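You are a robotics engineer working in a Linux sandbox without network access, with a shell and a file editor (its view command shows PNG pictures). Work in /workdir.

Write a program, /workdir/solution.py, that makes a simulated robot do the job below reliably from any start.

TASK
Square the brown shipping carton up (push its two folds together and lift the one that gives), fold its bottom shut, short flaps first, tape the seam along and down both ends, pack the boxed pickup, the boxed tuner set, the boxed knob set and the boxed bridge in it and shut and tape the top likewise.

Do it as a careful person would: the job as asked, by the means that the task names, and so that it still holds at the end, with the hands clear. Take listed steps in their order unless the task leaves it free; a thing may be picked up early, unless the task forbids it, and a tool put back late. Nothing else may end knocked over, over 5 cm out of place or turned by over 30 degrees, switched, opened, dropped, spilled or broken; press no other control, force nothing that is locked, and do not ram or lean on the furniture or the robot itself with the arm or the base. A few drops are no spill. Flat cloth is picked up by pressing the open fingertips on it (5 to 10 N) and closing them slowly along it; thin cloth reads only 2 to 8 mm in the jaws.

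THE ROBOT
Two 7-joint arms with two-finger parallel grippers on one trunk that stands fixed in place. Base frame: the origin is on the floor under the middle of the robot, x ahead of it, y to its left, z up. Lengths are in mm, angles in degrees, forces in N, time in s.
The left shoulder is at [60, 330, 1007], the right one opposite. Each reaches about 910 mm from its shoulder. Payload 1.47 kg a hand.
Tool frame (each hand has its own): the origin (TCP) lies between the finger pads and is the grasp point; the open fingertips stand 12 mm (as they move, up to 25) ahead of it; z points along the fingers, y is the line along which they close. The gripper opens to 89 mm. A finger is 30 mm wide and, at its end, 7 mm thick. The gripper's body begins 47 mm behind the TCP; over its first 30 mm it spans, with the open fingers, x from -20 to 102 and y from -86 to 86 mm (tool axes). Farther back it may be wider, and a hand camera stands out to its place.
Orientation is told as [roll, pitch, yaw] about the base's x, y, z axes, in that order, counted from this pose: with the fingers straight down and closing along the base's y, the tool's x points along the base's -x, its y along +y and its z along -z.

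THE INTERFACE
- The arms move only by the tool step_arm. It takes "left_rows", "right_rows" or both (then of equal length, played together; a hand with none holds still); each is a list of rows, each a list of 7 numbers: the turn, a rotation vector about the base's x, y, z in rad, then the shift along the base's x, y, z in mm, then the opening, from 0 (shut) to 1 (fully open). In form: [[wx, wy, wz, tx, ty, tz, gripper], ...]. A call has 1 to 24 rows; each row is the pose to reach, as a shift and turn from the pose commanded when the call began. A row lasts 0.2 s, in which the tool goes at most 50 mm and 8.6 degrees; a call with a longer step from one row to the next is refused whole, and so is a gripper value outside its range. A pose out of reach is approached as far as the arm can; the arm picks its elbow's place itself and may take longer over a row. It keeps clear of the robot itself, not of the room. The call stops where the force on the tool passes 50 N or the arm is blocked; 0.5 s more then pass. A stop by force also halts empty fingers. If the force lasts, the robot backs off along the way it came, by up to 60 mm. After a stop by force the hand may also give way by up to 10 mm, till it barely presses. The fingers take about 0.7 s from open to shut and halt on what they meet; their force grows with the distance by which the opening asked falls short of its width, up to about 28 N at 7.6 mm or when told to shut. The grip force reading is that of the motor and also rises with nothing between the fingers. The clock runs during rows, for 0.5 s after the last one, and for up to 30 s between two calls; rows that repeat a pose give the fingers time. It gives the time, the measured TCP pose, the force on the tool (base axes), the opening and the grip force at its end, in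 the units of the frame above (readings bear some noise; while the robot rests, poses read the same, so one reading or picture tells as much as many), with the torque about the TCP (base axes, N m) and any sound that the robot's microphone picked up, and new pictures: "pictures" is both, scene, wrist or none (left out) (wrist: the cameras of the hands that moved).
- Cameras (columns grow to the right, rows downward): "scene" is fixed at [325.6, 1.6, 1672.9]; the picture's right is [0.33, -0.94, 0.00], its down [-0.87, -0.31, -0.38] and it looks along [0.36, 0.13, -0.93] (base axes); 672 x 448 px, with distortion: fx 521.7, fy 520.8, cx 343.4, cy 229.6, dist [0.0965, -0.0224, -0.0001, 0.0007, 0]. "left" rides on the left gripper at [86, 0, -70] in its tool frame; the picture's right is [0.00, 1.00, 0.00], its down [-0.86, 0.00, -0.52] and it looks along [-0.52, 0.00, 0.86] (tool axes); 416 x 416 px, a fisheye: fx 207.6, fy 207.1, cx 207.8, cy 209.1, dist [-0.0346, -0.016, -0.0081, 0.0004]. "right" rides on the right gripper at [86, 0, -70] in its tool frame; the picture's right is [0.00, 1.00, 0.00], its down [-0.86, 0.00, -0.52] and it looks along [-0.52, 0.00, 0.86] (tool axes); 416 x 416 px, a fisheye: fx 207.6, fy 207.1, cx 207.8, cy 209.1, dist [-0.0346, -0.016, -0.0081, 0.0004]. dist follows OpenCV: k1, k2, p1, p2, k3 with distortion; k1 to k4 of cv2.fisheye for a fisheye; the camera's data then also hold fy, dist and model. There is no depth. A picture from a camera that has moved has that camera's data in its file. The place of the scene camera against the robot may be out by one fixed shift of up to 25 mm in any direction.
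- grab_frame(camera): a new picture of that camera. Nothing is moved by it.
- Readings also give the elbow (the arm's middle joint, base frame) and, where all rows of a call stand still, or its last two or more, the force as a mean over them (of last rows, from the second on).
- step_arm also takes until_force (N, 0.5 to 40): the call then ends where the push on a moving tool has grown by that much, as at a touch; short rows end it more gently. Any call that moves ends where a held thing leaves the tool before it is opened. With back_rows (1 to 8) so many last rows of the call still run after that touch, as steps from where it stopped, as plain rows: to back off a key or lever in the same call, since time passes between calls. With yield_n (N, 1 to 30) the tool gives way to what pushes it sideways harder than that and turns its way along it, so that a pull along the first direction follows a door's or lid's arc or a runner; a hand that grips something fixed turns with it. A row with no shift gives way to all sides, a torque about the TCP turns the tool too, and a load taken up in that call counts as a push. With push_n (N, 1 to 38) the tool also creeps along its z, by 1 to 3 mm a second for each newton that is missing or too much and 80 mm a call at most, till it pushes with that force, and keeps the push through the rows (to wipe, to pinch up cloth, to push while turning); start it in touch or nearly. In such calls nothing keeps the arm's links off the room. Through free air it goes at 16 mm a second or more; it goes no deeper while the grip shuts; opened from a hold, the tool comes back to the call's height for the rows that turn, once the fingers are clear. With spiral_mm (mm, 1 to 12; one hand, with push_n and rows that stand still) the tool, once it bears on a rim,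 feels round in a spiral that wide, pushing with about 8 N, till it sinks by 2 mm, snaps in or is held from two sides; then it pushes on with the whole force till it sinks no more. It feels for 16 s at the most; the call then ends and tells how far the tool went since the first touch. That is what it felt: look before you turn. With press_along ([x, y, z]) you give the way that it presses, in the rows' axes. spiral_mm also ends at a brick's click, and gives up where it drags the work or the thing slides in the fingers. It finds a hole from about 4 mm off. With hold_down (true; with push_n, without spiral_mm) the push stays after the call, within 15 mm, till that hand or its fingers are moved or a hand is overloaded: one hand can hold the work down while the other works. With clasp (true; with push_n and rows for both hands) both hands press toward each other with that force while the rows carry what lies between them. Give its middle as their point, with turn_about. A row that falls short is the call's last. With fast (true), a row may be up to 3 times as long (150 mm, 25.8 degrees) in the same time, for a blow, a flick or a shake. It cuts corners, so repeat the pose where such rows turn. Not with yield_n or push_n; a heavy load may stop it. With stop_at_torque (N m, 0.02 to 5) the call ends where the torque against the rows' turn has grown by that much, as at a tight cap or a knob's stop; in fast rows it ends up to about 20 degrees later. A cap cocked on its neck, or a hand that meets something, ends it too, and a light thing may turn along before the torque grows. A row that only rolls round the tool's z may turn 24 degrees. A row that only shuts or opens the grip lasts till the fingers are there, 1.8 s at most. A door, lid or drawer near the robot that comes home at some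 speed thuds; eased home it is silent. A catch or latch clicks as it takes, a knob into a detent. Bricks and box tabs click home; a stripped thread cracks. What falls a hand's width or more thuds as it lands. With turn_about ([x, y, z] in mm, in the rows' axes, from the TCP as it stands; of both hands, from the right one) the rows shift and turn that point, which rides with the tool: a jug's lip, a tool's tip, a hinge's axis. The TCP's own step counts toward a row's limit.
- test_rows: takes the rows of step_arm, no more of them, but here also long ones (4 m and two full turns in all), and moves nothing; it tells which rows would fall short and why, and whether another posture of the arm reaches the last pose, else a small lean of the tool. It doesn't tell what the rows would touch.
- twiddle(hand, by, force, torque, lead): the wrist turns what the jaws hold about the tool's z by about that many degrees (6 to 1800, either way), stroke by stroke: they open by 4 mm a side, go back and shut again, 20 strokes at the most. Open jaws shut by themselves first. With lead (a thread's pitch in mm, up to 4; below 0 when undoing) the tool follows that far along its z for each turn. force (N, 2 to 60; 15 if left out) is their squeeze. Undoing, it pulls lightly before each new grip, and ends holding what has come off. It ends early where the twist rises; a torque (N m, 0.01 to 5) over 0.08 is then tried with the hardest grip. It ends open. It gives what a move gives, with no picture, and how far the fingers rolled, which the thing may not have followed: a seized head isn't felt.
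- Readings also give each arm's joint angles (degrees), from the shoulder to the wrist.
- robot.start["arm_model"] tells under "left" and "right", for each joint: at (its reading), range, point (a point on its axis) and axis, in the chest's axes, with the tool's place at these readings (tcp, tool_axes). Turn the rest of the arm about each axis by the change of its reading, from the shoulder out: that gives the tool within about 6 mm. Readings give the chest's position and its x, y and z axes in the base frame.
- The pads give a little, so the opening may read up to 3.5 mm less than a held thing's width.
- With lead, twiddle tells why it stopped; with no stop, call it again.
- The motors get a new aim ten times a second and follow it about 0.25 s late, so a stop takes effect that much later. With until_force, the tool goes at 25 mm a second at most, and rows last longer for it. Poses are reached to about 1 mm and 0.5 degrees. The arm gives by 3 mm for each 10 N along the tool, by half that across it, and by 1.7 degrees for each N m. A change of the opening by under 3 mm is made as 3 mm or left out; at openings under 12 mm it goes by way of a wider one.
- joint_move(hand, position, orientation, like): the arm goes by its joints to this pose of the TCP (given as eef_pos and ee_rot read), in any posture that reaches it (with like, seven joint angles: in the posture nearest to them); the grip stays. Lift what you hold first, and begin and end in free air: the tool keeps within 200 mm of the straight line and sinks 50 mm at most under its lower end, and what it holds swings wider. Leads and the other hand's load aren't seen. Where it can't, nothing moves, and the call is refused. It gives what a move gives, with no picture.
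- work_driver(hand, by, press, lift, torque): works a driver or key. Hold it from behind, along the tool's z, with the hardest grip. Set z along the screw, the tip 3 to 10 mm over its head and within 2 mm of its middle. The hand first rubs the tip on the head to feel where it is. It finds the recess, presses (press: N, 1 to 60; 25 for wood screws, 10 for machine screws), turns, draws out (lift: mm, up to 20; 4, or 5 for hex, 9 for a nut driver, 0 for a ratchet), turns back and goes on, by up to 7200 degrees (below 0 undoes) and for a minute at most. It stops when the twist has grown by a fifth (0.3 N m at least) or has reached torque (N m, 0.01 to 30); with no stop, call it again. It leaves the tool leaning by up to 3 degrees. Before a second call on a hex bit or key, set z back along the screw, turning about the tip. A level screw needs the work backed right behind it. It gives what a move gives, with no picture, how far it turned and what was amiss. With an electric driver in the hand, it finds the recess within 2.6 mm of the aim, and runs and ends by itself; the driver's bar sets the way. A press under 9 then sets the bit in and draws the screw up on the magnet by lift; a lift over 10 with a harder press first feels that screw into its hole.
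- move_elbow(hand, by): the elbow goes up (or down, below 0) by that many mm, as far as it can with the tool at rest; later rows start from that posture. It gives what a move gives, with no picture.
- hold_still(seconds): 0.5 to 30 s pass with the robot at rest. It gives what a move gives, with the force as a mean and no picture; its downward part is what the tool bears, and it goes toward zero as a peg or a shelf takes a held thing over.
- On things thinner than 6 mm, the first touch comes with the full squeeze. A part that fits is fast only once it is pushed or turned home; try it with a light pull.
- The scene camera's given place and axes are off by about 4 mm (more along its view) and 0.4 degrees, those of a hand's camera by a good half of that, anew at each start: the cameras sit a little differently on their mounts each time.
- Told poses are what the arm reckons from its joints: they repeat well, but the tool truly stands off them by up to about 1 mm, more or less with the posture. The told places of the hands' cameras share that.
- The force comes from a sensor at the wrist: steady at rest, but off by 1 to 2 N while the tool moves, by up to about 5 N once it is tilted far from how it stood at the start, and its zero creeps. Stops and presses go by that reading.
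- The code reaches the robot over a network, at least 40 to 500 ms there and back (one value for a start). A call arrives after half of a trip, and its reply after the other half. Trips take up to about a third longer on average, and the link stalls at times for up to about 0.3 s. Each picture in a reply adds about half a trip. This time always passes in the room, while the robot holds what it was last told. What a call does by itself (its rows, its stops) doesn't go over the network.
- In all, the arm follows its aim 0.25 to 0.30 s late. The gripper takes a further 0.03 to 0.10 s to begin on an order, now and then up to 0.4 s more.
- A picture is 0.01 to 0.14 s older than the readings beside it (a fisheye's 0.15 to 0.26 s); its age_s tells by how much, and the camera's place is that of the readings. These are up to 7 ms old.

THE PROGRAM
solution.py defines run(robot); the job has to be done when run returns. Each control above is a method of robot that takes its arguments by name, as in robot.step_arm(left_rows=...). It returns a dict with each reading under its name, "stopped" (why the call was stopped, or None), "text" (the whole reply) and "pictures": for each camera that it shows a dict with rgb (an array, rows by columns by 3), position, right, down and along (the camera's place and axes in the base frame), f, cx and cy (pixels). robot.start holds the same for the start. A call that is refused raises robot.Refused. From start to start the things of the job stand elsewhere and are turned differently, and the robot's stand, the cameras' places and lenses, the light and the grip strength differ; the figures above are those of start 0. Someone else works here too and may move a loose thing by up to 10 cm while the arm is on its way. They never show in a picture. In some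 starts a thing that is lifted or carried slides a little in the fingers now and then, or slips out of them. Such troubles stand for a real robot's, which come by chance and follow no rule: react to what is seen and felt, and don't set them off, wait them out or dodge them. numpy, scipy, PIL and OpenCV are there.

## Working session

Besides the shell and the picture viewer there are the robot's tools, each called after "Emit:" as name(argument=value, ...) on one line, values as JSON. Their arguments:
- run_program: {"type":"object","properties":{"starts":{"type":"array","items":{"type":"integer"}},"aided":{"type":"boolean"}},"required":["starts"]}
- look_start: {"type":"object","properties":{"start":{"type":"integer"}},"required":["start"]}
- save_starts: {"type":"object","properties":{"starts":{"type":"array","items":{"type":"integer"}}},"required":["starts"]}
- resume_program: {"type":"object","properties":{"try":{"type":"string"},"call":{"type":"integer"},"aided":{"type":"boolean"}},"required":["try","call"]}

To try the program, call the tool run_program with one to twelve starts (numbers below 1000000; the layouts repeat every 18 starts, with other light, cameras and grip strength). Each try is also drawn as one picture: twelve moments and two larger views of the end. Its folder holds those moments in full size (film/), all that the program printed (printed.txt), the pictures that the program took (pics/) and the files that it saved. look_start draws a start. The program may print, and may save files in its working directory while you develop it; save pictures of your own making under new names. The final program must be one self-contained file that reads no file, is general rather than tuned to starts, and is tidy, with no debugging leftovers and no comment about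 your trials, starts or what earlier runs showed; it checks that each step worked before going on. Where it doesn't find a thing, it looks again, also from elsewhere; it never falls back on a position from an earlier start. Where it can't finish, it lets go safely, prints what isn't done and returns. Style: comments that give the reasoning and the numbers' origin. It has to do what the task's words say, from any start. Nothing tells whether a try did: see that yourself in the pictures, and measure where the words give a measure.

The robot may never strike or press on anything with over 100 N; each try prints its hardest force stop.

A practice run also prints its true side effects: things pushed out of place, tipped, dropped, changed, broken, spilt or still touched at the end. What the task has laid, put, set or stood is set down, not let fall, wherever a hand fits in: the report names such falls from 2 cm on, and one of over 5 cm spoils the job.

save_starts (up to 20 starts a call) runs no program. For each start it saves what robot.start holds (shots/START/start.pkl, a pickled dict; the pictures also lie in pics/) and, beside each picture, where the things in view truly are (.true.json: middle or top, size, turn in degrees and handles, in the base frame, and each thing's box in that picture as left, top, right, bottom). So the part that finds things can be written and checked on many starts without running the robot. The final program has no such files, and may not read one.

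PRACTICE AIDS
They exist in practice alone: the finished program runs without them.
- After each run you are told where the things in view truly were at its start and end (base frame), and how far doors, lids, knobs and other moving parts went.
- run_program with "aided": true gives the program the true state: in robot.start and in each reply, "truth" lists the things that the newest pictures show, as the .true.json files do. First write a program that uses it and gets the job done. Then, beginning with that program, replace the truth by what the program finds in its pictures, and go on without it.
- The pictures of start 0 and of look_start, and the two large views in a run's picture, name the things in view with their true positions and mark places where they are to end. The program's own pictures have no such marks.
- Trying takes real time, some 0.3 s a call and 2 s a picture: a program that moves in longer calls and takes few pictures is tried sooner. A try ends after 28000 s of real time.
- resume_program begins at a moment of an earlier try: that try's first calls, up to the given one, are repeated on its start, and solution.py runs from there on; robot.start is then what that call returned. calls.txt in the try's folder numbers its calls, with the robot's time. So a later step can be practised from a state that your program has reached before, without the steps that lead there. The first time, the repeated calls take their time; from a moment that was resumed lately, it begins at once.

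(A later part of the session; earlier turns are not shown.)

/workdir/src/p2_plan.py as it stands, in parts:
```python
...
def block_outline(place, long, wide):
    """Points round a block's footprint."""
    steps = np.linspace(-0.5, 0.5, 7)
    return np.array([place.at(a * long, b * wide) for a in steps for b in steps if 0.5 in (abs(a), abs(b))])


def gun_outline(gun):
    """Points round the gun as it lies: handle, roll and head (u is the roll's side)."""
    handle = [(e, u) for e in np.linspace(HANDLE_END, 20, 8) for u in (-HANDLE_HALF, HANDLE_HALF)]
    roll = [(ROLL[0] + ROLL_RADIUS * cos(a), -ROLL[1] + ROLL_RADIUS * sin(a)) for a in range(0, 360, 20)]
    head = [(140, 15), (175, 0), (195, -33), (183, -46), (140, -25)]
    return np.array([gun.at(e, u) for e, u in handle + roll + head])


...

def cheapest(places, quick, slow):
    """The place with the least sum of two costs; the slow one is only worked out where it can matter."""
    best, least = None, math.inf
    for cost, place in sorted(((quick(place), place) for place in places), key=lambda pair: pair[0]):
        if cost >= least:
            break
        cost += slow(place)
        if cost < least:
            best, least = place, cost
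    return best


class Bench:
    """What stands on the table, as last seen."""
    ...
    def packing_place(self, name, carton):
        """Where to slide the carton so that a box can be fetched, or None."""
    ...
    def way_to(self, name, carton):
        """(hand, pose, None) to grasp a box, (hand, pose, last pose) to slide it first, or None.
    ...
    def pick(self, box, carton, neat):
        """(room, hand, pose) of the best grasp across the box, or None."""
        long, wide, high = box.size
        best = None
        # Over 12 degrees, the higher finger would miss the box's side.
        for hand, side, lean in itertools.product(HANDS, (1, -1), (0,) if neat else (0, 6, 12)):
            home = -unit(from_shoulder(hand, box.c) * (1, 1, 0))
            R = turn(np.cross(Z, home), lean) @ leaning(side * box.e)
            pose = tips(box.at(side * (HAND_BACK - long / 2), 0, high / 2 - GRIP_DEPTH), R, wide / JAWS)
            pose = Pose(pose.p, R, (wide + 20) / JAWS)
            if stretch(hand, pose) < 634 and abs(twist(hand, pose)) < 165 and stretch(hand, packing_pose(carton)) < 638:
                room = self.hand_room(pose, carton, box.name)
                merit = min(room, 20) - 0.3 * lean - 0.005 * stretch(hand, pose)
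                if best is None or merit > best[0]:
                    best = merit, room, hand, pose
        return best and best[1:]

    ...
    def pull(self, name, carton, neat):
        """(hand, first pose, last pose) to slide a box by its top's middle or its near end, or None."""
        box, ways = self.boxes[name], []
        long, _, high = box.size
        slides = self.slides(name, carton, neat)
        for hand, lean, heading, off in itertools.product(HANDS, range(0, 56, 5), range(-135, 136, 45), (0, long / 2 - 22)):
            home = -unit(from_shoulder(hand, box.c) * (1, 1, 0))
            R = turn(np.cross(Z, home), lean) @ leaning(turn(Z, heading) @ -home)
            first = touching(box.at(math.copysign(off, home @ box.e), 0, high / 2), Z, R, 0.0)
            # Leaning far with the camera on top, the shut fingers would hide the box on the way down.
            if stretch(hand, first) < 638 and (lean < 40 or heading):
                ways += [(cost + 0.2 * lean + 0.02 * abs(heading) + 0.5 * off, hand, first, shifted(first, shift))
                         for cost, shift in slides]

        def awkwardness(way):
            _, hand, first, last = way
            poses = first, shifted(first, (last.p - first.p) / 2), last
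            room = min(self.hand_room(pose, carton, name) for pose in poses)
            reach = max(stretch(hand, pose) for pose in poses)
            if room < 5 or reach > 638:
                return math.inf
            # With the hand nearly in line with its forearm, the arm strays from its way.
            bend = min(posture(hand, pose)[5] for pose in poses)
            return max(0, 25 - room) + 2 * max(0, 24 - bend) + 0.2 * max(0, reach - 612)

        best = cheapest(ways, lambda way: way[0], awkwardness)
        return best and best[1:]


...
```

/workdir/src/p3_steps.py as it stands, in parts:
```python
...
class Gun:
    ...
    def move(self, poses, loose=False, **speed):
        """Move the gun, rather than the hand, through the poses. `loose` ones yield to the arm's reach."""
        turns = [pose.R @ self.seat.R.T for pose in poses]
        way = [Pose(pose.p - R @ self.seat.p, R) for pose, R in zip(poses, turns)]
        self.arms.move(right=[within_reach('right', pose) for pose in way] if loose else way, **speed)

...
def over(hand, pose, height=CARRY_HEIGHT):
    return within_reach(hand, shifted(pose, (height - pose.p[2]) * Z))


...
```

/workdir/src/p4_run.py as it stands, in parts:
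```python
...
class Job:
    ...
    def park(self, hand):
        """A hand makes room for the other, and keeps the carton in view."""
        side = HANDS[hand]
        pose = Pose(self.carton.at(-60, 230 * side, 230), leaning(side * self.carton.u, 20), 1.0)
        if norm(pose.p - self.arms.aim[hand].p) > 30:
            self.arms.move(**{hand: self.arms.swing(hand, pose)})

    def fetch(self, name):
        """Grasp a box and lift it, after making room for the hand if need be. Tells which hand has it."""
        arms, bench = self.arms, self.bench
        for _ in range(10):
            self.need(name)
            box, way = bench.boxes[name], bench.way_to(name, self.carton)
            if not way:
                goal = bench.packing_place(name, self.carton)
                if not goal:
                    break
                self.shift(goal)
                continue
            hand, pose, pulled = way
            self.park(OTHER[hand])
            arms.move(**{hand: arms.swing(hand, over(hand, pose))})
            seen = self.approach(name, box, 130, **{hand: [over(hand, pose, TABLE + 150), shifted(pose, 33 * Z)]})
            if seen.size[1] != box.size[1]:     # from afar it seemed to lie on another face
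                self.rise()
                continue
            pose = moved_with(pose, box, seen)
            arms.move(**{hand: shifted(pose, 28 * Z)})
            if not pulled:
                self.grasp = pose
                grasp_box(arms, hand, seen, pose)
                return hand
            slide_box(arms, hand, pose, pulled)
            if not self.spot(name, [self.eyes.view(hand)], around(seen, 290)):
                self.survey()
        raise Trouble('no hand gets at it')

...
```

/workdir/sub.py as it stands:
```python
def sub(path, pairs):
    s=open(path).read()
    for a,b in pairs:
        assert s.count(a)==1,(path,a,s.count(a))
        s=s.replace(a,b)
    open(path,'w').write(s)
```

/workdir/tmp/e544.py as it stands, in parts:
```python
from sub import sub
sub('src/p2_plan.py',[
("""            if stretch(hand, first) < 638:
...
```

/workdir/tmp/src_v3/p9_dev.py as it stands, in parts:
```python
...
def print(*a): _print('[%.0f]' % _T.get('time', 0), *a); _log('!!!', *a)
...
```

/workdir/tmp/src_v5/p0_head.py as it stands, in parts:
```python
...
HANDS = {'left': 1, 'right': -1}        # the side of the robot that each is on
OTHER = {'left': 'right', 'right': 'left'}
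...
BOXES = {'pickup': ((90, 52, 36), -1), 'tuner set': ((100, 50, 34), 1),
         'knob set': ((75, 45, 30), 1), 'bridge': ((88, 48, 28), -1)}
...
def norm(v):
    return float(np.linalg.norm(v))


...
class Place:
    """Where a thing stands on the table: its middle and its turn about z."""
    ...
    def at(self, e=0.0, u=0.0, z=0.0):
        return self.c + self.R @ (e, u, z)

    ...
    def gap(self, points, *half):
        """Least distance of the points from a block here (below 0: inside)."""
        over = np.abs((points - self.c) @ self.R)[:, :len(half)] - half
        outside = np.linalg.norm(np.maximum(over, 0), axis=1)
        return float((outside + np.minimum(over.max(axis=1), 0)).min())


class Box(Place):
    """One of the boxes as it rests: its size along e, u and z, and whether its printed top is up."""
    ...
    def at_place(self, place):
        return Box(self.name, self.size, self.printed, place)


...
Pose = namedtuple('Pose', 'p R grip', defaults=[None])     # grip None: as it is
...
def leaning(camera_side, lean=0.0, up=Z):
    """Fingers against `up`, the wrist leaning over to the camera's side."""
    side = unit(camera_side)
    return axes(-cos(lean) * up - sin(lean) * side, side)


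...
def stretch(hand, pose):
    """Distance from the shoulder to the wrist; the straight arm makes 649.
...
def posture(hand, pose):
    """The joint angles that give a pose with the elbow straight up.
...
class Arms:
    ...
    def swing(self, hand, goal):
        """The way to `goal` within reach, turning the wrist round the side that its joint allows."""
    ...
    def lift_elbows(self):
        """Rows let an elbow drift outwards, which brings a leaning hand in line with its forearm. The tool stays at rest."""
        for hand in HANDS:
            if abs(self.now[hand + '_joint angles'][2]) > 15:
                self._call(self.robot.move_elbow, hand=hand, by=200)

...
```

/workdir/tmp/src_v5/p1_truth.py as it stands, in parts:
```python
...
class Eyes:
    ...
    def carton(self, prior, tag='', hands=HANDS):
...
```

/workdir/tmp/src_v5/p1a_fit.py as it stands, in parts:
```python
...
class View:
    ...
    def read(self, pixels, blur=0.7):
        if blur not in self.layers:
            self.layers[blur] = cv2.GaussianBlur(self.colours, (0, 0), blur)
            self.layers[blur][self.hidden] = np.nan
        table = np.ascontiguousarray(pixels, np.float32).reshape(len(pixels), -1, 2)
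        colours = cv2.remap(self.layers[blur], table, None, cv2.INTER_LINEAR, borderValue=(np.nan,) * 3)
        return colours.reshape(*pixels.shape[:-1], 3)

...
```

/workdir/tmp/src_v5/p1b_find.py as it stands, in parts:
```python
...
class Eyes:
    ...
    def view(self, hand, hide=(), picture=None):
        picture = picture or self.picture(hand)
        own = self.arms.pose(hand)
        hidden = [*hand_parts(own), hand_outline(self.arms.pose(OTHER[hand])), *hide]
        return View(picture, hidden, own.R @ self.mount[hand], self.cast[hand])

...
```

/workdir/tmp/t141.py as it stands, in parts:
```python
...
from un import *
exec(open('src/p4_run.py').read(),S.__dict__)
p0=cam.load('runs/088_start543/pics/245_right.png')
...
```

Emit:
run_program(starts=[260,261,262,263,264,265], aided=true)

```text
start 260: the program ran to its end; ended at 984 s after 491 calls; force stops 0; side effects: none; picture: runs/091_start260/film.png
truly, at the start (base frame, mm): boxed pickup middle [607.0, 270.0, 758.0], turned 168.0 degrees; brown shipping carton inside top [520.0, 70.0, 818.0], turned -90.0 degrees; boxed tuner set middle [745.0, 176.0, 757.0], turned 96.0 degrees; boxed knob set middle [805.0, 0.0, 755.0], turned -123.0 degrees; boxed bridge middle [798.0, -123.0, 754.0], turned 63.0 degrees; brown shipping carton back bottom flap middle [476.0, -80.0, 751.0], turned to 0.0 degrees (shut 90.0, open 0.0); brown shipping carton back wall middle [565.0, -80.0, 751.0], turned to 178.0 degrees (shut 90.0, open 0.0); red tape gun middle [563.0, -282.0, 769.0], turned 0.0 degrees; brown shipping carton front bottom flap middle [476.0, 70.0, 742.0], turned to 0.0 degrees (shut 90.0, open 0.0); brown shipping carton back top flap middle [654.0, -80.0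, 751.0], turned to 0.0 degrees (shut 90.0, open 0.0); brown shipping carton left bottom flap middle [480.0, 100.0, 748.0], turned to 0.0 degrees (shut 90.0, open 0.0); brown shipping carton left wall middle [565.0, 100.0, 748.0], turned to 2.0 degrees (shut 90.0, open 0.0); wound copper coil middle [655.0, 450.0, 746.0], turned -90.0 degrees; brown shipping carton front top flap middle [654.0, 70.0, 742.0], turned to 0.0 degrees (shut 90.0, open 0.0); brown shipping carton left top flap middle [650.0, 100.0, 748.0], turned to 0.0 degrees (shut 90.0, open 0.0); flat ceramic magnet middle [705.0, 450.0, 743.0], turned -90.0 degrees
truly, at the end (base frame, mm): brown shipping carton middle [503.0, 147.0, 792.0], turned -6.0 degrees; brown shipping carton right top flap middle [566.0, 62.0, 839.0], turned to 89.7 degrees (shut 90.0, open 0.0); brown shipping carton back top flap middle [497.0, 32.0, 843.0], turned to 90.0 degrees (shut 90.0, open 0.0); brown shipping carton right wall middle [604.0, 59.0, 792.0], turned to 87.8 degrees (shut 90.0, open 0.0); brown shipping carton left top flap middle [430.0, 78.0, 839.0], turned to 89.7 degrees (shut 90.0, open 0.0); brown shipping carton left wall middle [392.0, 81.0, 792.0], turned to 87.8 degrees (shut 90.0, open 0.0); brown shipping carton front top flap middle [499.0, 109.0, 843.0], turned to 90.0 degrees (shut 90.0, open 0.0); brown shipping carton back wall middle [493.0, -6.0, 792.0], turned to 92.2 degrees (shut 90.0, open 0.0); red tape gun middle [563.0, -281.0, 769.0], turned 1.0 degrees; carton leaflet middle [954.0, -20.0, 873.0], turned -90.0 degrees
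truly, parts that move: brown shipping carton back bottom flap turns from 90 (shut) to 0 (open) degrees: 0 at the start, -1 to 90.3 on the way, 90 at the end; brown shipping carton back wall turns from 90 (shut) to 0 (open) degrees: 178 at the start, 45 to 178 on the way, 92.2 at the end; brown shipping carton front bottom flap turns from 90 (shut) to 0 (open) degrees: 0 at the start, -1.6 to 90.3 on the way, 90 at the end; brown shipping carton back top flap turns from 90 (shut) to 0 (open) degrees: 0 at the start, -1.1 to 90 on the way, 90 at the end; brown shipping carton left bottom flap turns from 90 (shut) to 0 (open) degrees: 0 at the start, 0 to 122.7 on the way, 89.7 at the end; brown shipping carton left wall turns from 90 (shut) to 0 (open) degrees: 2 at the start, 2 to 135 on the way, 87.8 at the end; brown shipping carton front top flap turns from 90 (shut) to 0 (open) degrees: 0 at the start, -1.5 to 90 on the way, 90 at the end; brown shipping carton left top flap turns from 90 (shut) to 0 (open) degrees: 0 at the start, 0 to 105.8 on the way, 89.7 at the end
[346] dev drop pickup side 1 carton (502, 40) turned -7
[363] Trying to pack the pickup: dev drop of the pickup.
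[464] dev drop tuner set side 2 carton (491, 196) turned 0
[482] Trying to pack the tuner set: dev drop of the tuner set.
[699] dev drop bridge side 0 carton (493, 9) turned 0
[721] Trying to pack the bridge: dev drop of the bridge.

start 261: the program ran to its end; ended at 676 s after 368 calls; force stops 0; side effects: none; picture: runs/091_start261/film.png
truly, at the start (base frame, mm): boxed pickup middle [624.0, 225.0, 758.0], turned -115.0 degrees; brown shipping carton inside top [450.0, 33.0, 818.0], turned -104.0 degrees; boxed tuner set middle [712.0, 43.0, 757.0], turned -86.0 degrees; boxed knob set middle [693.0, -93.0, 755.0], turned 67.0 degrees; boxed bridge middle [708.0, -205.0, 754.0], turned -69.0 degrees; brown shipping carton left wall middle [500.0, 52.0, 748.0], turned to 2.0 degrees (shut 90.0, open 0.0); brown shipping carton left bottom flap middle [417.0, 72.0, 748.0], turned to 0.0 degrees (shut 90.0, open 0.0); brown shipping carton back wall middle [458.0, -123.0, 751.0], turned to 178.0 degrees (shut 90.0, open 0.0); brown shipping carton front bottom flap middle [407.0, 44.0, 742.0], turned to 0.0 degrees (shut 90.0, open 0.0); brown shipping carton left top flap middle [583.0, 32.0, 748.0], turned to 0.0 degrees (shut 90.0, open 0.0); brown shipping carton back bottom flap middle [371.0, -102.0, 751.0], turned to 0.0 degrees (shut 90.0, open 0.0); brown shipping carton back top flap middle [544.0, -144.0, 751.0], turned to 0.0 degrees (shut 90.0, open 0.0); brown shipping carton front top flap middle [579.0, 2.0, 742.0], turned to 0.0 degrees (shut 90.0, open 0.0); wound copper coil middle [605.0, 400.0, 746.0], turned -90.0 degrees; red tape gun middle [505.0, -347.0, 769.0], turned 0.0 degrees; flat ceramic magnet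 middle [655.0, 400.0, 743.0], turned -90.0 degrees
truly, at the end (base frame, mm): brown shipping carton middle [509.0, 147.0, 792.0], turned -6.0 degrees; brown shipping carton right top flap middle [572.0, 62.0, 839.0], turned to 90.0 degrees (shut 90.0, open 0.0); brown shipping carton back top flap middle [502.0, 32.0, 843.0], turned to 90.3 degrees (shut 90.0, open 0.0); brown shipping carton right wall middle [610.0, 59.0, 792.0], turned to 87.7 degrees (shut 90.0, open 0.0); brown shipping carton left top flap middle [435.0, 79.0, 839.0], turned to 90.0 degrees (shut 90.0, open 0.0); brown shipping carton left wall middle [397.0, 82.0, 792.0], turned to 87.7 degrees (shut 90.0, open 0.0); brown shipping carton front top flap middle [505.0, 109.0, 843.0], turned to 90.3 degrees (shut 90.0, open 0.0); brown shipping carton back wall middle [498.0, -6.0, 792.0], turned to 92.3 degrees (shut 90.0, open 0.0); carton leaflet middle [889.0, -58.0, 873.0], turned -92.0 degrees; red tape gun middle [503.0, -347.0, 769.0], turned 0.0 degrees
truly, parts that move: brown shipping carton left wall turns from 90 (shut) to 0 (open) degrees: 2 at the start, 2 to 135 on the way, 87.7 at the end; brown shipping carton left bottom flap turns from 90 (shut) to 0 (open) degrees: 0 at the start, 0 to 124.2 on the way, 89.7 at the end; brown shipping carton back wall turns from 90 (shut) to 0 (open) degrees: 178 at the start, 45 to 178 on the way, 92.3 at the end; brown shipping carton front bottom flap turns from 90 (shut) to 0 (open) degrees: 0 at the start, -1.1 to 90.3 on the way, 90 at the end; brown shipping carton left top flap turns from 90 (shut) to 0 (open) degrees: 0 at the start, 0 to 108.4 on the way, 90 at the end; brown shipping carton back bottom flap turns from 90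 (shut) to 0 (open) degrees: 0 at the start, -0.2 to 90.3 on the way, 90 at the end; brown shipping carton back top flap turns from 90 (shut) to 0 (open) degrees: 0 at the start, -1.5 to 90.3 on the way, 90.3 at the end; brown shipping carton front top flap turns from 90 (shut) to 0 (open) degrees: 0 at the start, -1.4 to 90.3 on the way, 90.3 at the end
[353] dev drop knob set side 1 carton (493, 35) turned -7
[371] Trying to pack the knob set: dev drop of the knob set.

start 262: the program ran to its end; ended at 745 s after 399 calls; force stops 0; side effects: none; picture: runs/091_start262/film.png
truly, at the start (base frame, mm): boxed pickup middle [724.0, 174.0, 758.0], turned 34.0 degrees; brown shipping carton inside top [442.0, -9.0, 818.0], turned -81.0 degrees; boxed tuner set middle [726.0, 24.0, 757.0], turned 28.0 degrees; boxed knob set middle [686.0, -97.0, 755.0], turned -83.0 degrees; boxed bridge middle [721.0, -213.0, 754.0], turned -50.0 degrees; brown shipping carton left wall middle [481.0, 27.0, 748.0], turned to 2.0 degrees (shut 90.0, open 0.0); brown shipping carton left bottom flap middle [397.0, 14.0, 748.0], turned to 0.0 degrees (shut 90.0, open 0.0); brown shipping carton back bottom flap middle [421.0, -164.0, 751.0], turned to 0.0 degrees (shut 90.0, open 0.0); brown shipping carton left top flap middle [565.0, 40.0, 748.0], turned to 0.0 degrees (shut 90.0, open 0.0); brown shipping carton front bottom flap middle [398.0, -16.0, 742.0], turned to 0.0 degrees (shut 90.0, open 0.0); brown shipping carton back wall middle [509.0, -151.0, 751.0], turned to 178.0 degrees (shut 90.0, open 0.0); brown shipping carton front top flap middle [573.0, 11.0, 742.0], turned to 0.0 degrees (shut 90.0, open 0.0); wound copper coil middle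 [605.0, 350.0, 746.0], turned -90.0 degrees; brown shipping carton back top flap middle [597.0, -137.0, 751.0], turned to 0.0 degrees (shut 90.0, open 0.0); flat ceramic magnet middle [655.0, 350.0, 743.0], turned -90.0 degrees; red tape gun middle [565.0, -370.0, 769.0], turned 6.0 degrees
truly, at the end (base frame, mm): brown shipping carton middle [499.0, 127.0, 792.0], turned -6.0 degrees; brown shipping carton right top flap middle [561.0, 42.0, 839.0], turned to 90.0 degrees (shut 90.0, open 0.0); brown shipping carton back top flap middle [491.0, 11.0, 843.0], turned to 90.1 degrees (shut 90.0, open 0.0); brown shipping carton left top flap middle [425.0, 58.0, 839.0], turned to 90.0 degrees (shut 90.0, open 0.0); brown shipping carton right wall middle [599.0, 39.0, 792.0], turned to 88.2 degrees (shut 90.0, open 0.0); brown shipping carton left wall middle [387.0, 61.0, 792.0], turned to 88.2 degrees (shut 90.0, open 0.0); brown shipping carton front top flap middle [495.0, 89.0, 843.0], turned to 90.3 degrees (shut 90.0, open 0.0); brown shipping carton back wall middle [487.0, -26.0, 792.0], turned to 91.8 degrees (shut 90.0, open 0.0); carton leaflet middle [937.0, -31.0, 873.0], turned -101.0 degrees; red tape gun middle [566.0, -370.0, 769.0], turned 7.0 degrees; wound copper coil middle [605.0, 350.0, 746.0], turned -90.0 degrees; steel pole piece middle [811.0, 302.0, 756.0], turned -90.0 degrees; flat ceramic magnet middle [655.0, 350.0, 743.0], turned -90.0 degrees
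truly, parts that move: brown shipping carton left wall turns from 90 (shut) to 0 (open) degrees: 2 at the start, 2 to 135 on the way, 88.2 at the end; brown shipping carton left bottom flap turns from 90 (shut) to 0 (open) degrees: 0 at the start, 0 to 122.8 on the way, 89.7 at the end; brown shipping carton back bottom flap turns from 90 (shut) to 0 (open) degrees: 0 at the start, -0.9 to 90.3 on the way, 90 at the end; brown shipping carton left top flap turns from 90 (shut) to 0 (open) degrees: 0 at the start, 0 to 109.4 on the way, 90 at the end; brown shipping carton front bottom flap turns from 90 (shut) to 0 (open) degrees: 0 at the start, -0.8 to 90.3 on the way, 90 at the end; brown shipping carton back wall turns from 90 (shut) to 0 (open) degrees: 178 at the start, 45 to 178 on the way, 91.8 at the end; brown shipping carton front top flap turns from 90 (shut) to 0 (open) degrees: 0 at the start, -0.9 to 90.3 on the way, 90.3 at the end; brown shipping carton back top flap turns from 90 (shut) to 0 (open) degrees: 0 at the start, -0.9 to 90.2 on the way, 90.1 at the end
[292] dev drop pickup side 0 carton (490, 51) turned -6
[308] Trying to pack the pickup: dev drop of the pickup.
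[475] Trying to pack the knob set: the right hand fell short of its pose.

start 263: the program ran to its end; ended at 824 s after 438 calls; force stops 0; side effects: none; picture: runs/091_start263/film.png
truly, at the start (base frame, mm): boxed pickup middle [640.0, 157.0, 758.0], turned 39.0 degrees; brown shipping carton inside top [508.0, -37.0, 818.0], turned -83.0 degrees; boxed tuner set middle [772.0, 50.0, 757.0], turned 0.0 degrees; boxed knob set middle [758.0, -42.0, 755.0], turned 152.0 degrees; boxed bridge middle [770.0, -293.0, 754.0], turned 107.0 degrees; brown shipping carton back bottom flap middle [484.0, -191.0, 751.0], turned to 0.0 degrees (shut 90.0, open 0.0); brown shipping carton back wall middle [572.0, -180.0, 751.0], turned to 178.0 degrees (shut 90.0, open 0.0); brown shipping carton front bottom flap middle [464.0, -43.0, 742.0], turned to 0.0 degrees (shut 90.0, open 0.0); brown shipping carton left bottom flap middle [464.0, -12.0, 748.0], turned to 0.0 degrees (shut 90.0, open 0.0); red tape gun middle [556.0, -345.0, 769.0], turned -8.0 degrees; brown shipping carton left wall middle [548.0, -1.0, 748.0], turned to 2.0 degrees (shut 90.0, open 0.0); brown shipping carton back top flap middle [660.0, -168.0, 751.0], turned to 0.0 degrees (shut 90.0, open 0.0); brown shipping carton front top flap middle [640.0, -20.0, 742.0], turned to 0.0 degrees (shut 90.0, open 0.0); brown shipping carton left top flap middle [632.0, 10.0, 748.0], turned to 0.0 degrees (shut 90.0, open 0.0); wound copper coil middle [655.0, 350.0, 746.0], turned -90.0 degrees; flat ceramic magnet middle [705.0, 350.0, 743.0], turned -90.0 degrees
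truly, at the end (base frame, mm): brown shipping carton middle [517.0, 53.0, 792.0], turned -13.0 degrees; brown shipping carton right top flap middle [569.0, -39.0, 839.0], turned to 90.0 degrees (shut 90.0, open 0.0); brown shipping carton back top flap middle [497.0, -61.0, 843.0], turned to 90.2 degrees (shut 90.0, open 0.0); brown shipping carton right wall middle [607.0, -47.0, 792.0], turned to 87.5 degrees (shut 90.0, open 0.0); brown shipping carton left top flap middle [436.0, -6.0, 839.0], turned to 90.0 degrees (shut 90.0, open 0.0); brown shipping carton left wall middle [399.0, 1.0, 792.0], turned to 87.5 degrees (shut 90.0, open 0.0); brown shipping carton front top flap middle [508.0, 16.0, 843.0], turned to 90.3 degrees (shut 90.0, open 0.0); brown shipping carton back wall middle [488.0, -98.0, 792.0], turned to 92.5 degrees (shut 90.0, open 0.0); red tape gun middle [558.0, -346.0, 769.0], turned -8.0 degrees; carton leaflet middle [967.0, -101.0, 873.0], turned -82.0 degrees
truly, parts that move: brown shipping carton back bottom flap turns from 90 (shut) to 0 (open) degrees: 0 at the start, -0.1 to 90.3 on the way, 90 at the end; brown shipping carton back wall turns from 90 (shut) to 0 (open) degrees: 178 at the start, 45 to 178 on the way, 92.5 at the end; brown shipping carton front bottom flap turns from 90 (shut) to 0 (open) degrees: 0 at the start, -0.9 to 90.3 on the way, 90 at the end; brown shipping carton left bottom flap turns from 90 (shut) to 0 (open) degrees: 0 at the start, 0 to 122.8 on the way, 89.7 at the end; brown shipping carton left wall turns from 90 (shut) to 0 (open) degrees: 2 at the start, 2 to 135 on the way, 87.5 at the end; brown shipping carton back top flap turns from 90 (shut) to 0 (open) degrees: 0 at the start,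 -1.4 to 90.3 on the way, 90.2 at the end; brown shipping carton front top flap turns from 90 (shut) to 0 (open) degrees: 0 at the start, -1 to 90.3 on the way, 90.3 at the end; brown shipping carton left top flap turns from 90 (shut) to 0 (open) degrees: 0 at the start, 0 to 109.8 on the way, 90 at the end
[307] dev drop pickup side 2 carton (502, -22) turned -12
[323] Trying to pack the pickup: dev drop of the pickup.
[524] dev drop knob set side 0 carton (504, -23) turned -12
[541] Trying to pack the knob set: dev drop of the knob set.

start 264: the program ran to its end; ended at 926 s after 472 calls; force stops 0; side effects: none; picture: runs/091_start264/film.png
truly, at the start (base frame, mm): boxed pickup middle [462.0, 179.0, 758.0], turned -64.0 degrees; brown shipping carton inside top [469.0, 3.0, 818.0], turned -91.0 degrees; boxed tuner set middle [742.0, 54.0, 757.0], turned -7.0 degrees; boxed knob set middle [764.0, 165.0, 755.0], turned -137.0 degrees; boxed bridge middle [778.0, -106.0, 754.0], turned 68.0 degrees; brown shipping carton back bottom flap middle [422.0, -146.0, 751.0], turned to 0.0 degrees (shut 90.0, open 0.0); brown shipping carton back wall middle [511.0, -148.0, 751.0], turned to 178.0 degrees (shut 90.0, open 0.0); brown shipping carton back top flap middle [600.0, -149.0, 751.0], turned to 0.0 degrees (shut 90.0, open 0.0); brown shipping carton front bottom flap middle [425.0, 4.0, 742.0], turned to 0.0 degrees (shut 90.0, open 0.0); brown shipping carton left bottom flap middle [429.0, 34.0, 748.0], turned to 0.0 degrees (shut 90.0, open 0.0); brown shipping carton left wall middle [514.0, 32.0, 748.0], turned to 2.0 degrees (shut 90.0, open 0.0); brown shipping carton front top flap middle [602.0, 1.0, 742.0], turned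 to 0.0 degrees (shut 90.0, open 0.0); brown shipping carton left top flap middle [599.0, 31.0, 748.0], turned to 0.0 degrees (shut 90.0, open 0.0); red tape gun middle [599.0, -379.0, 769.0], turned 1.0 degrees; wound copper coil middle [605.0, 350.0, 746.0], turned -90.0 degrees; flat ceramic magnet middle [655.0, 350.0, 743.0], turned -90.0 degrees
truly, at the end (base frame, mm): brown shipping carton middle [495.0, 58.0, 792.0], turned -12.0 degrees; brown shipping carton right top flap middle [548.0, -34.0, 839.0], turned to 89.9 degrees (shut 90.0, open 0.0); brown shipping carton back top flap middle [476.0, -56.0, 843.0], turned to 90.1 degrees (shut 90.0, open 0.0); brown shipping carton right wall middle [585.0, -41.0, 792.0], turned to 87.5 degrees (shut 90.0, open 0.0); brown shipping carton left top flap middle [414.0, -2.0, 839.0], turned to 89.9 degrees (shut 90.0, open 0.0); brown shipping carton left wall middle [377.0, 5.0, 792.0], turned to 87.5 degrees (shut 90.0, open 0.0); brown shipping carton front top flap middle [486.0, 21.0, 843.0], turned to 90.2 degrees (shut 90.0, open 0.0); brown shipping carton back wall middle [468.0, -93.0, 792.0], turned to 92.5 degrees (shut 90.0, open 0.0); red tape gun middle [598.0, -380.0, 769.0], turned 1.0 degrees; carton leaflet middle [960.0, -92.0, 873.0], turned -85.0 degrees
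truly, parts that move: brown shipping carton back bottom flap turns from 90 (shut) to 0 (open) degrees: 0 at the start, -1.4 to 90.3 on the way, 90 at the end; brown shipping carton back wall turns from 90 (shut) to 0 (open) degrees: 178 at the start, 45 to 178 on the way, 92.5 at the end; brown shipping carton back top flap turns from 90 (shut) to 0 (open) degrees: 0 at the start, -0.9 to 90.2 on the way, 90.1 at the end; brown shipping carton front bottom flap turns from 90 (shut) to 0 (open) degrees: 0 at the start, -2.2 to 90.3 on the way, 90 at the end; brown shipping carton left bottom flap turns from 90 (shut) to 0 (open) degrees: 0 at the start, 0 to 124.8 on the way, 89.7 at the end; brown shipping carton left wall turns from 90 (shut) to 0 (open) degrees: 2 at the start, 2 to 135 on the way, 87.5 at the end; brown shipping carton front top flap turns from 90 (shut) to 0 (open) degrees: 0 at the start, -0.4 to 90.2 on the way, 90.2 at the end; brown shipping carton left top flap turns from 90 (shut) to 0 (open) degrees: 0 at the start, 0 to 110.3 on the way, 89.9 at the end
[316] dev drop pickup side 0 carton (490, -21) turned -12
[334] Trying to pack the pickup: dev drop of the pickup.
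[374] Trying to pack the pickup: the left hand fell short of its pose.
[414] Trying to pack the pickup: the left hand fell short of its pose.
[661] dev drop bridge side 0 carton (483, -21) turned -10
[680] Trying to pack the bridge: dev drop of the bridge.

start 265: the program ran to its end; ended at 804 s after 412 calls; force stops 0; side effects: none; picture: runs/091_start265/film.png
truly, at the start (base frame, mm): boxed pickup middle [668.0, 209.0, 758.0], turned -90.0 degrees; brown shipping carton inside top [437.0, 99.0, 818.0], turned -95.0 degrees; boxed tuner set middle [670.0, 69.0, 757.0], turned -102.0 degrees; boxed knob set middle [658.0, -58.0, 755.0], turned 115.0 degrees; boxed bridge middle [736.0, -169.0, 754.0], turned 46.0 degrees; brown shipping carton back top flap middle [558.0, -61.0, 751.0], turned to 0.0 degrees (shut 90.0, open 0.0); brown shipping carton back wall middle [469.0, -54.0, 751.0], turned to 178.0 degrees (shut 90.0, open 0.0); brown shipping carton back bottom flap middle [381.0, -47.0, 751.0], turned to 0.0 degrees (shut 90.0, open 0.0); red tape gun middle [544.0, -302.0, 769.0], turned -1.0 degrees; brown shipping carton left bottom flap middle [400.0, 132.0, 748.0], turned to 0.0 degrees (shut 90.0, open 0.0); brown shipping carton left wall middle [484.0, 125.0, 748.0], turned to 2.0 degrees (shut 90.0, open 0.0); brown shipping carton front bottom flap middle [393.0, 103.0, 742.0], turned to 0.0 degrees (shut 90.0, open 0.0); brown shipping carton front top flap middle [570.0, 88.0, 742.0], turned to 0.0 degrees (shut 90.0, open 0.0); brown shipping carton left top flap middle [569.0, 118.0, 748.0], turned to 0.0 degrees (shut 90.0, open 0.0); wound copper coil middle [605.0, 400.0, 746.0], turned -90.0 degrees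; flat ceramic magnet middle [655.0, 400.0, 743.0], turned -90.0 degrees
truly, at the end (base frame, mm): brown shipping carton middle [457.0, 152.0, 792.0], turned -4.0 degrees; brown shipping carton right top flap middle [522.0, 69.0, 839.0], turned to 89.8 degrees (shut 90.0, open 0.0); brown shipping carton back top flap middle [453.0, 36.0, 843.0], turned to 90.0 degrees (shut 90.0, open 0.0); brown shipping carton right wall middle [560.0, 66.0, 792.0], turned to 88.3 degrees (shut 90.0, open 0.0); brown shipping carton left top flap middle [385.0, 81.0, 839.0], turned to 89.8 degrees (shut 90.0, open 0.0); brown shipping carton left wall middle [347.0, 83.0, 792.0], turned to 88.3 degrees (shut 90.0, open 0.0); brown shipping carton front top flap middle [455.0, 113.0, 843.0], turned to 90.1 degrees (shut 90.0, open 0.0); brown shipping carton back wall middle [450.0, -2.0, 792.0], turned to 91.7 degrees (shut 90.0, open 0.0); red tape gun middle [541.0, -302.0, 769.0], turned -1.0 degrees; carton leaflet middle [938.0, -94.0, 873.0], turned -83.0 degrees
truly, parts that move: brown shipping carton back top flap turns from 90 (shut) to 0 (open) degrees: 0 at the start, -0.2 to 90.1 on the way, 90 at the end; brown shipping carton back wall turns from 90 (shut) to 0 (open) degrees: 178 at the start, 45 to 178 on the way, 91.7 at the end; brown shipping carton back bottom flap turns from 90 (shut) to 0 (open) degrees: 0 at the start, -0.2 to 90.3 on the way, 90 at the end; brown shipping carton left bottom flap turns from 90 (shut) to 0 (open) degrees: 0 at the start, 0 to 122.2 on the way, 89.7 at the end; brown shipping carton left wall turns from 90 (shut) to 0 (open) degrees: 2 at the start, 2 to 135 on the way, 88.3 at the end; brown shipping carton front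 bottom flap turns from 90 (shut) to 0 (open) degrees: 0 at the start, 0 to 90.3 on the way, 90 at the end; brown shipping carton front top flap turns from 90 (shut) to 0 (open) degrees: 0 at the start, -1.5 to 90.1 on the way, 90.1 at the end; brown shipping carton left top flap turns from 90 (shut) to 0 (open) degrees: 0 at the start, 0 to 109.5 on the way, 89.8 at the end
[282] dev drop pickup side 0 carton (451, 70) turned -6
[298] Trying to pack the pickup: dev drop of the pickup.
[401] dev drop tuner set side 0 carton (448, 71) turned -5
[420] Trying to pack the tuner set: dev drop of the tuner set.
[509] Trying to pack the knob set: the right hand fell short of its pose.
[509] Letting go: the right hand fell short of its pose.
[584] Trying to pack the bridge: the bridge left the right hand.
```

```bash
cd /workdir && for a in "262 455 480" "264 352 378" "264 398 418" "265 490 530"; do set -- $a; echo "== $a"; awk -v a=$2 -v b=$3 '$1>a && $1<b' runs/091_start$1/moves.txt | sed 's/ F [-0-9. ]* w/ w/g' | cut -c1-190; done; grep -h "None" runs/091_start26*/dev.txt | cut -c1-140 | head -30
```

```text
== 262 455 480
455.1 set_box:1749 |l 533 46 813 w53/0 q 15 28 18 108 -11 46 -147  
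456.4 set_box:1751 |l 533 46 813 w26/0 q 15 28 18 108 -11 46 -147  
459.3 set_box:1755 |l 516 48 1000 w26/0 q 12 12 22 97 -5 71 -151  
465.8 park:2116 |l 478 192 1014 w89/0 q 2 -8 10 119 15 69 -19  
469.7 park:2116 |l 452 286 1023 w89/0 q -12 -14 7 124 22 76 72  
472.1 fetch:2132 |r 684 -121 1000 w65/0 q 176 -52 -126 49 -39 94 112  
473.4 approach:1940 |r 694 -118 891 w65/0 q 170 -56 -126 62 -43 80 116  
475.2 approach:1940 |r 694 -119 810 w65/0 q 169 -62 -128 68 -47 71 118  
476.7 fetch:2138 |r 690 -121 806 w65/0 q 168 -61 -129 70 -47 70 123  
478.5 grasp_box:1688 |r 690 -121 778 w65/0 q 169 -63 -130 70 -48 67 123  
== 264 352 378
357.0 park:2116 |l 478 217 1024 w89/0 q 16 -8 -10 117 20 74 77  
359.3 fetch:2132 |r 469 -158 999 w0/17 q 22 -28 -1 163 -8 -5 96  
360.6 approach:1940 |r 470 -157 888 w0/16 q 13 -2 10 167 0 -35 90  
363.9 approach:1940 |r 469 -158 829 w0/17 q 14 16 10 164 3 -50 86  
366.9 fetch:2138 |r 468 -157 825 w0/17 q 13 18 10 164 1 -51 86  
368.8 slide_box:1676 |r 469 -157 797 w0/17 q 13 26 9 162 1 -58 85  
369.7 slide_box:1677 |r 469 -157 796 w0/16 q 13 27 9 162 1 -58 84  
370.5 slide_box:1677 |r 469 -157 797 w0/17 q 13 26 9 162 1 -58 85  
372.4 slide_box:1678 |r 440 -208 796 w0/17 q 5 26 5 169 -11 -64 84  
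374.3 slide_box:1679 |r 439 -210 998 w0/16 q 32 -41 -28 167 -50 3 118  
== 264 398 418
398.2 unwind:1878 |l 393 448 1143 w89/0 q 17 -25 -26 109 -11 94 -175  
399.1 _check_reached:381 |l 393 448 1143 w89/0 q 17 -25 -26 109 -11 94 -175  
407.6 unwind:1878 |r 273 -481 1114 w89/0 q 32 -61 -42 122 -19 104 102  
408.4 _check_reached:381 |r 273 -481 1114 w89/0 q 32 -61 -42 122 -19 104 102  
414.1 go:1859 |l 521 201 1060 w89/0 q -7 -0 22 102 0 78 105 |r 520 -200 1059 w89/0 q -7 0 23 102 -0 79 106  
== 265 490 530
491.5 set_box:1739 |r 477 72 974 w50/17 q 173 -44 -105 86 -43 83 -106  
497.5 set_box:1740 |r 477 71 840 w50/16 q 174 -52 -113 96 -52 68 -101  
499.0 set_box:1741 |r 493 70 836 w50/16 q 175 -54 -114 93 -53 69 -102  
502.1 set_box:1742 |r 494 70 789 w50/16 q 175 -59 -116 94 -58 66 -100  stopped in row 12 (right hand): the force on the tool changed by as much as
503.2 set_box:1748 |r 494 70 789 w53/0 q 175 -59 -116 94 -58 66 -100  
504.5 set_box:1749 |r 493 70 813 w53/0 q 174 -57 -114 94 -56 68 -101  
505.8 set_box:1751 |r 493 70 813 w27/0 q 174 -57 -114 94 -56 68 -101  
508.7 set_box:1755 |r 478 71 1000 w27/0 q 174 -45 -102 82 -44 88 -106  
512.4 fetch:2132 |r 631 -28 999 w65/0 q 175 -62 -94 54 -64 102 -70  
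513.3 _check_reached:381 |r 631 -28 1000 w65/0 q 175 -62 -94 54 -64 102 -70  
514.5 let_go:1842 |r 630 -29 1006 w65/0 q 176 -63 -92 53 -66 104 -70  
515.4 _check_reached:381 |r 630 -28 1006 w65/0 q 176 -63 -92 53 -66 104 -70  
520.9 go:1859 |l 520 200 1060 w89/0 q 31 -0 -15 102 0 78 106 |r 536 -176 1052 w89/0 q 126 -35 -86 96 -35 88 103  
522.4 go:1859 |l 520 200 1060 w89/0 q 31 -0 -15 102 0 78 106 |r 521 -200 1060 w89/0 q 114 -28 -82 100 -27 85 127  
529.9 park:2116 |l 406 309 1023 w89/0 q 25 -27 -29 132 8 74 82  
```

```bash
cd /workdir && for a in "265 415 492" "262 390 456" "264 370 400"; do set -- $a; echo "== $a"; awk -v a=$2 -v b=$3 '$1>a && $1<b' runs/091_start$1/moves.txt | sed 's/ F [-0-9. ]* w/ w/g' | grep -v "set_box\|grasp_box\|slide_box:167[67]" | cut -c1-150; done; grep -c joint_move runs/091_start26[245]/calls.txt; awk '$2>400 && $2<495 && $4=="joint_move"' runs/091_start265/calls.txt
```

```text
== 265 415 492
417.0 go:1859 |l 520 200 1060 w89/0 q 34 -1 -18 102 -0 78 106 |r 519 -200 1060 w89/0 q 109 -17 -83 102 -17 80 119  
427.4 go:1859 |l 520 200 1060 w89/0 q 34 -0 -18 102 -0 78 106 |r 520 -200 1060 w89/0 q 26 -0 -10 102 -0 78 106  
437.1 park:2116 |l 409 305 1022 w89/0 q 26 -26 -29 132 8 74 82  
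439.4 fetch:2132 |r 441 -76 999 w0/23 q 34 -24 -0 161 1 -7 89  
440.7 approach:1940 |r 440 -75 889 w0/23 q 36 0 -3 164 -0 -35 90  
443.8 approach:1940 |r 440 -75 828 w0/23 q 36 18 -2 162 -1 -50 91  
446.5 fetch:2138 |r 441 -74 824 w0/23 q 36 19 -2 161 -1 -50 91  
451.2 slide_box:1678 |r 412 -125 794 w0/23 q 28 27 -2 167 -8 -65 89  
453.1 slide_box:1679 |r 410 -127 1000 w0/23 q 38 -38 -16 169 -25 -1 102  
460.8 fetch:2132 |r 417 -118 999 w70/0 q 93 -40 -52 136 -39 60 -51  
463.5 fetch:2132 |r 420 -115 1000 w70/0 q 119 -45 -67 120 -41 83 -122  
464.8 approach:1940 |r 419 -114 890 w70/0 q 122 -47 -81 131 -51 69 -118  
467.8 approach:1940 |r 420 -114 815 w70/0 q 129 -47 -94 134 -59 59 -115  
470.5 fetch:2138 |r 417 -113 809 w70/0 q 130 -47 -95 134 -59 58 -113  
478.9 stow:2153 |r 479 69 1000 w50/16 q 174 -42 -105 83 -41 86 -107  
489.4 stow:2153 |r 476 69 1001 w50/17 q 174 -42 -104 82 -41 86 -107  
== 262 390 456
400.9 park:2116 |r 401 -174 1023 w89/0 q 77 -45 -49 136 -19 64 135  
404.8 fetch:2132 |l 704 35 1000 w0/22 q 26 45 -2 49 2 76 -1  
406.9 approach:1940 |l 723 27 892 w0/23 q 25 51 -2 56 2 63 -1  
409.6 approach:1940 |l 723 27 834 w0/22 q 25 54 -2 61 2 55 -1  
411.2 fetch:2138 |l 721 25 830 w0/22 q 25 54 -1 62 2 55 -3  
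417.1 slide_box:1678 |l 707 114 801 w0/22 q 19 45 -2 82 4 43 -12  
419.1 slide_box:1679 |l 707 115 1001 w0/22 q 20 36 -3 65 3 70 -8  
422.4 fetch:2132 |l 685 119 1000 w70/0 q 24 43 -10 50 7 88 39  
423.6 approach:1940 |l 714 109 893 w70/0 q 23 52 -9 52 8 76 39  
425.6 approach:1940 |l 723 106 814 w70/0 q 23 59 -8 53 8 69 39  
427.3 fetch:2138 |l 722 105 810 w70/0 q 23 59 -9 54 8 68 40  
438.6 stow:2153 |l 539 56 1000 w50/14 q 14 16 18 93 -5 72 -122  
440.0 stow:2153 |l 515 47 1000 w50/14 q 12 13 22 97 -5 72 -150  
== 264 370 400
372.4 slide_box:1678 |r 440 -208 796 w0/17 q 5 26 5 169 -11 -64 84  
374.3 slide_box:1679 |r 439 -210 998 w0/16 q 32 -41 -28 167 -50 3 118  
379.1 park:2116 |r 384 -233 1022 w89/0 q 51 -44 -37 142 -8 65 125  
384.6 fetch:2132 |l 454 -69 1008 w72/0 q 34 14 10 94 3 69 -56  
387.6 fetch:2132 |l 452 -193 999 w71/0 q 42 42 21 54 -13 86 -115  
388.7 approach:1940 |l 452 -199 971 w71/0 q 41 39 20 64 -10 76 -117  
389.6 _check_reached:381 |l 452 -199 971 w71/0 q 40 39 20 64 -10 76 -117  
391.0 let_go:1842 |l 453 -195 983 w72/0 q 42 40 19 60 -11 80 -116  
392.4 go:1859 |l 452 -185 984 w89/0 q 42 38 18 62 -10 80 -109 |r 389 -232 1018 w86/0 q 52 -41 -37 140 -8 65 125  
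393.3 _check_reached:381 |l 452 -185 984 w89/0 q 42 38 18 62 -10 80 -109 |r 389 -232 1018 w86/0 q 52 -41 -37 140 -8 65 125  
398.2 unwind:1878 |l 393 448 1143 w89/0 q 17 -25 -26 109 -11 94 -175  
399.1 _check_reached:381 |l 393 448 1143 w89/0 q 17 -25 -26 109 -11 94 -175  
runs/091_start262/calls.txt:3
runs/091_start264/calls.txt:13
runs/091_start265/calls.txt:5
212 419.8 s joint_move
```

```bash
cd /workdir && rm -rf tmp/src_v5b && cp -r src tmp/src_v5b && cat > tmp/t144.py <<'E'
import sys, types, numpy as np, time, collections
sys.path.insert(0,'/workdir')
def load(d):
    S=types.ModuleType('S'); exec(''.join(open(d+'/'+f+'.py').read() for f in 'p0_head p1a_fit p1b_find p2_plan p3_steps p4_run'.split()),S.__dict__); return S
S=load(sys.argv[1]); rng=np.random.default_rng(1); C=collections.Counter(); t0=time.time()
for i in range(int(sys.argv[2])):
    c=S.Place(rng.uniform(425,510),rng.uniform(-25,115),S.UPRIGHT,rng.uniform(-12,0))
    mat=S.Place(c.c[0]+rng.uniform(30,80),rng.uniform(-70,20),740,0)
    b=S.Bench(mat,S.Place(mat.c[0]+300,0,740,0)); b.gun=S.Place(rng.uniform(360,540),mat.c[1]-rng.uniform(240,290),769,0)
    k=rng.integers(4); names=list(S.BOXES)[k:]; b.boxes={}
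    for j,n in enumerate(names[1:]):
        sz=S.BOXES[n][0]; b.boxes[n]=S.Box(n,sz,True,S.Place(c.c[0]+rng.uniform(215,260),-190+130*(len(names)-2-j),740+sz[2]/2,rng.uniform(-180,180)))
    n=names[0]; sz=S.BOXES[n][0]
    while True:
        e,u=rng.uniform(-150,200),rng.uniform(-170,170); box=S.Box(n,sz,True,S.Place(*c.at(e,u)[:2],740+sz[2]/2,rng.uniform(-180,180)))
        o=S.block_outline(box,*sz[:2])
        if 2<c.gap(o,S.HALF_LONG,S.HALF_WIDE)<35 and box.c[0]>b.front+20 and all(x.gap(o,*x.size[:2]/2)>3 for x in b.boxes.values()) and box.gap(S.gun_outline(b.gun),*box.size[:2]/2)>3: break
    b.boxes[n]=box; seq=[]
    for step in range(10):
        box=b.boxes[n]; way=b.way_to(n,c)
        if not way:
            g=b.packing_place(n,c)
            if not g: seq.append('STUCK'); break
            c=g; seq.append('shift'); continue
        h,pose,last=way; q=S.posture(h,pose); park=c.at(-60,-230*S.HANDS[h])
        tag=('pull' if last else 'grasp')+('!fold' if abs(q[4])>100 else '')+('!park' if np.linalg.norm((pose.p-park)[:2])<160 else '')
        seq.append(tag)
        if not last: break
        b.boxes[n]=box.at_place(S.Place(*(box.c+last.p-pose.p),box.yaw))
    else: seq.append('LOOP')
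    side=('far' if e>0 else 'near') if abs(e)-S.HALF_LONG>abs(u)-S.HALF_WIDE else ('left' if u>0 else 'right')
    C[side,' '.join(seq)]+=1
for k in sorted(C): print(C[k],*k)
print(round(time.time()-t0),'s')
E
cat > tmp/e545.py <<'E'
from sub import sub
sub('src/p2_plan.py',[
('''def cheapest(places''','''def parking_pose(carton, hand):
    """Where a hand waits while the other packs, with the carton in view."""
    return Pose(carton.at(-60, 230 * HANDS[hand], 230), leaning(HANDS[hand] * carton.u, 20), 1.0)


def reaches(hand, pose, carton, most):
    """Whether a hand gets to a pose with its arm stretched to `most`, and a hand's width clear of the parked one."""
    return stretch(hand, pose) < most and norm((pose.p - parking_pose(carton, OTHER[hand]).p)[:2]) > 172


def cheapest(places'''),
("if stretch(hand, pose) < 634 and abs(twist","if reaches(hand, pose, carton, 634) and abs(twist"),
("if stretch(hand, first) < 638 and (lean < 40 or heading):","if reaches(hand, first, carton, 638) and (lean < 40 or heading):"),
('''            if room < 5 or reach > 638:
                return math.inf
            # With the hand nearly in line with its forearm, the arm strays from its way.
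            bend = min(posture(hand, pose)[5] for pose in poses)
            return max(0, 25 - room) + 2 * max(0, 24 - bend) + 0.2 * max(0, reach - 612)
''','''            if room < 5 or reach > 638:
                return math.inf
            # With the hand nearly in line with its forearm the arm strays from its way, and beyond that the wrist folds over.
            rolls, bends = np.abs([posture(hand, pose)[4:6] for pose in poses]).T
            return math.inf if rolls.max() > 100 else max(0, 25 - room) + 2 * max(0, 24 - bends.min()) + 0.2 * max(0, reach - 612)
'''),
])
sub('src/p4_run.py',[
('''        """A hand makes room for the other, and keeps the carton in view."""
        side = HANDS[hand]
        pose = Pose(self.carton.at(-60, 230 * side, 230), leaning(side * self.carton.u, 20), 1.0)
''','''        pose = parking_pose(self.carton, hand)
'''),
('''            self.park(OTHER[hand])
            arms.move(**{hand: arms.swing(hand, over(hand, pose))})
''','''            self.park(OTHER[hand])
            arms.lift_elbows()
            arms.move(**{hand: arms.swing(hand, over(hand, pose))})
'''),
])
E
./py tmp/e545.py; ./py tmp/t144.py tmp/src_v5b 80 > tmp/o1.txt 2>&1 & ./py tmp/t144.py src 80 > tmp/o2.txt 2>&1; wait; paste -d'|' <(awk '{printf "%-55s\n",$0}' tmp/o1.txt) tmp/o2.txt
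```

```text
15 far grasp                                           |15 far grasp
1 far pull!fold grasp                                  |1 far pull grasp
5 far shift grasp                                      |5 far shift grasp
15 left grasp                                          |15 left grasp
1 left grasp!park                                      |10 left pull grasp
1 left pull grasp                                      |1 left shift grasp
8 left pull!fold grasp                                 |2 near pull grasp
1 left pull!fold grasp!park                            |15 right grasp
2 near pull!fold grasp                                 |16 right pull grasp
15 right grasp                                         |61 s
1 right grasp!park                                     |
1 right pull grasp                                     |
13 right pull!fold grasp                               |
1 right pull!fold grasp!park                           |
52 s                                                   |
```

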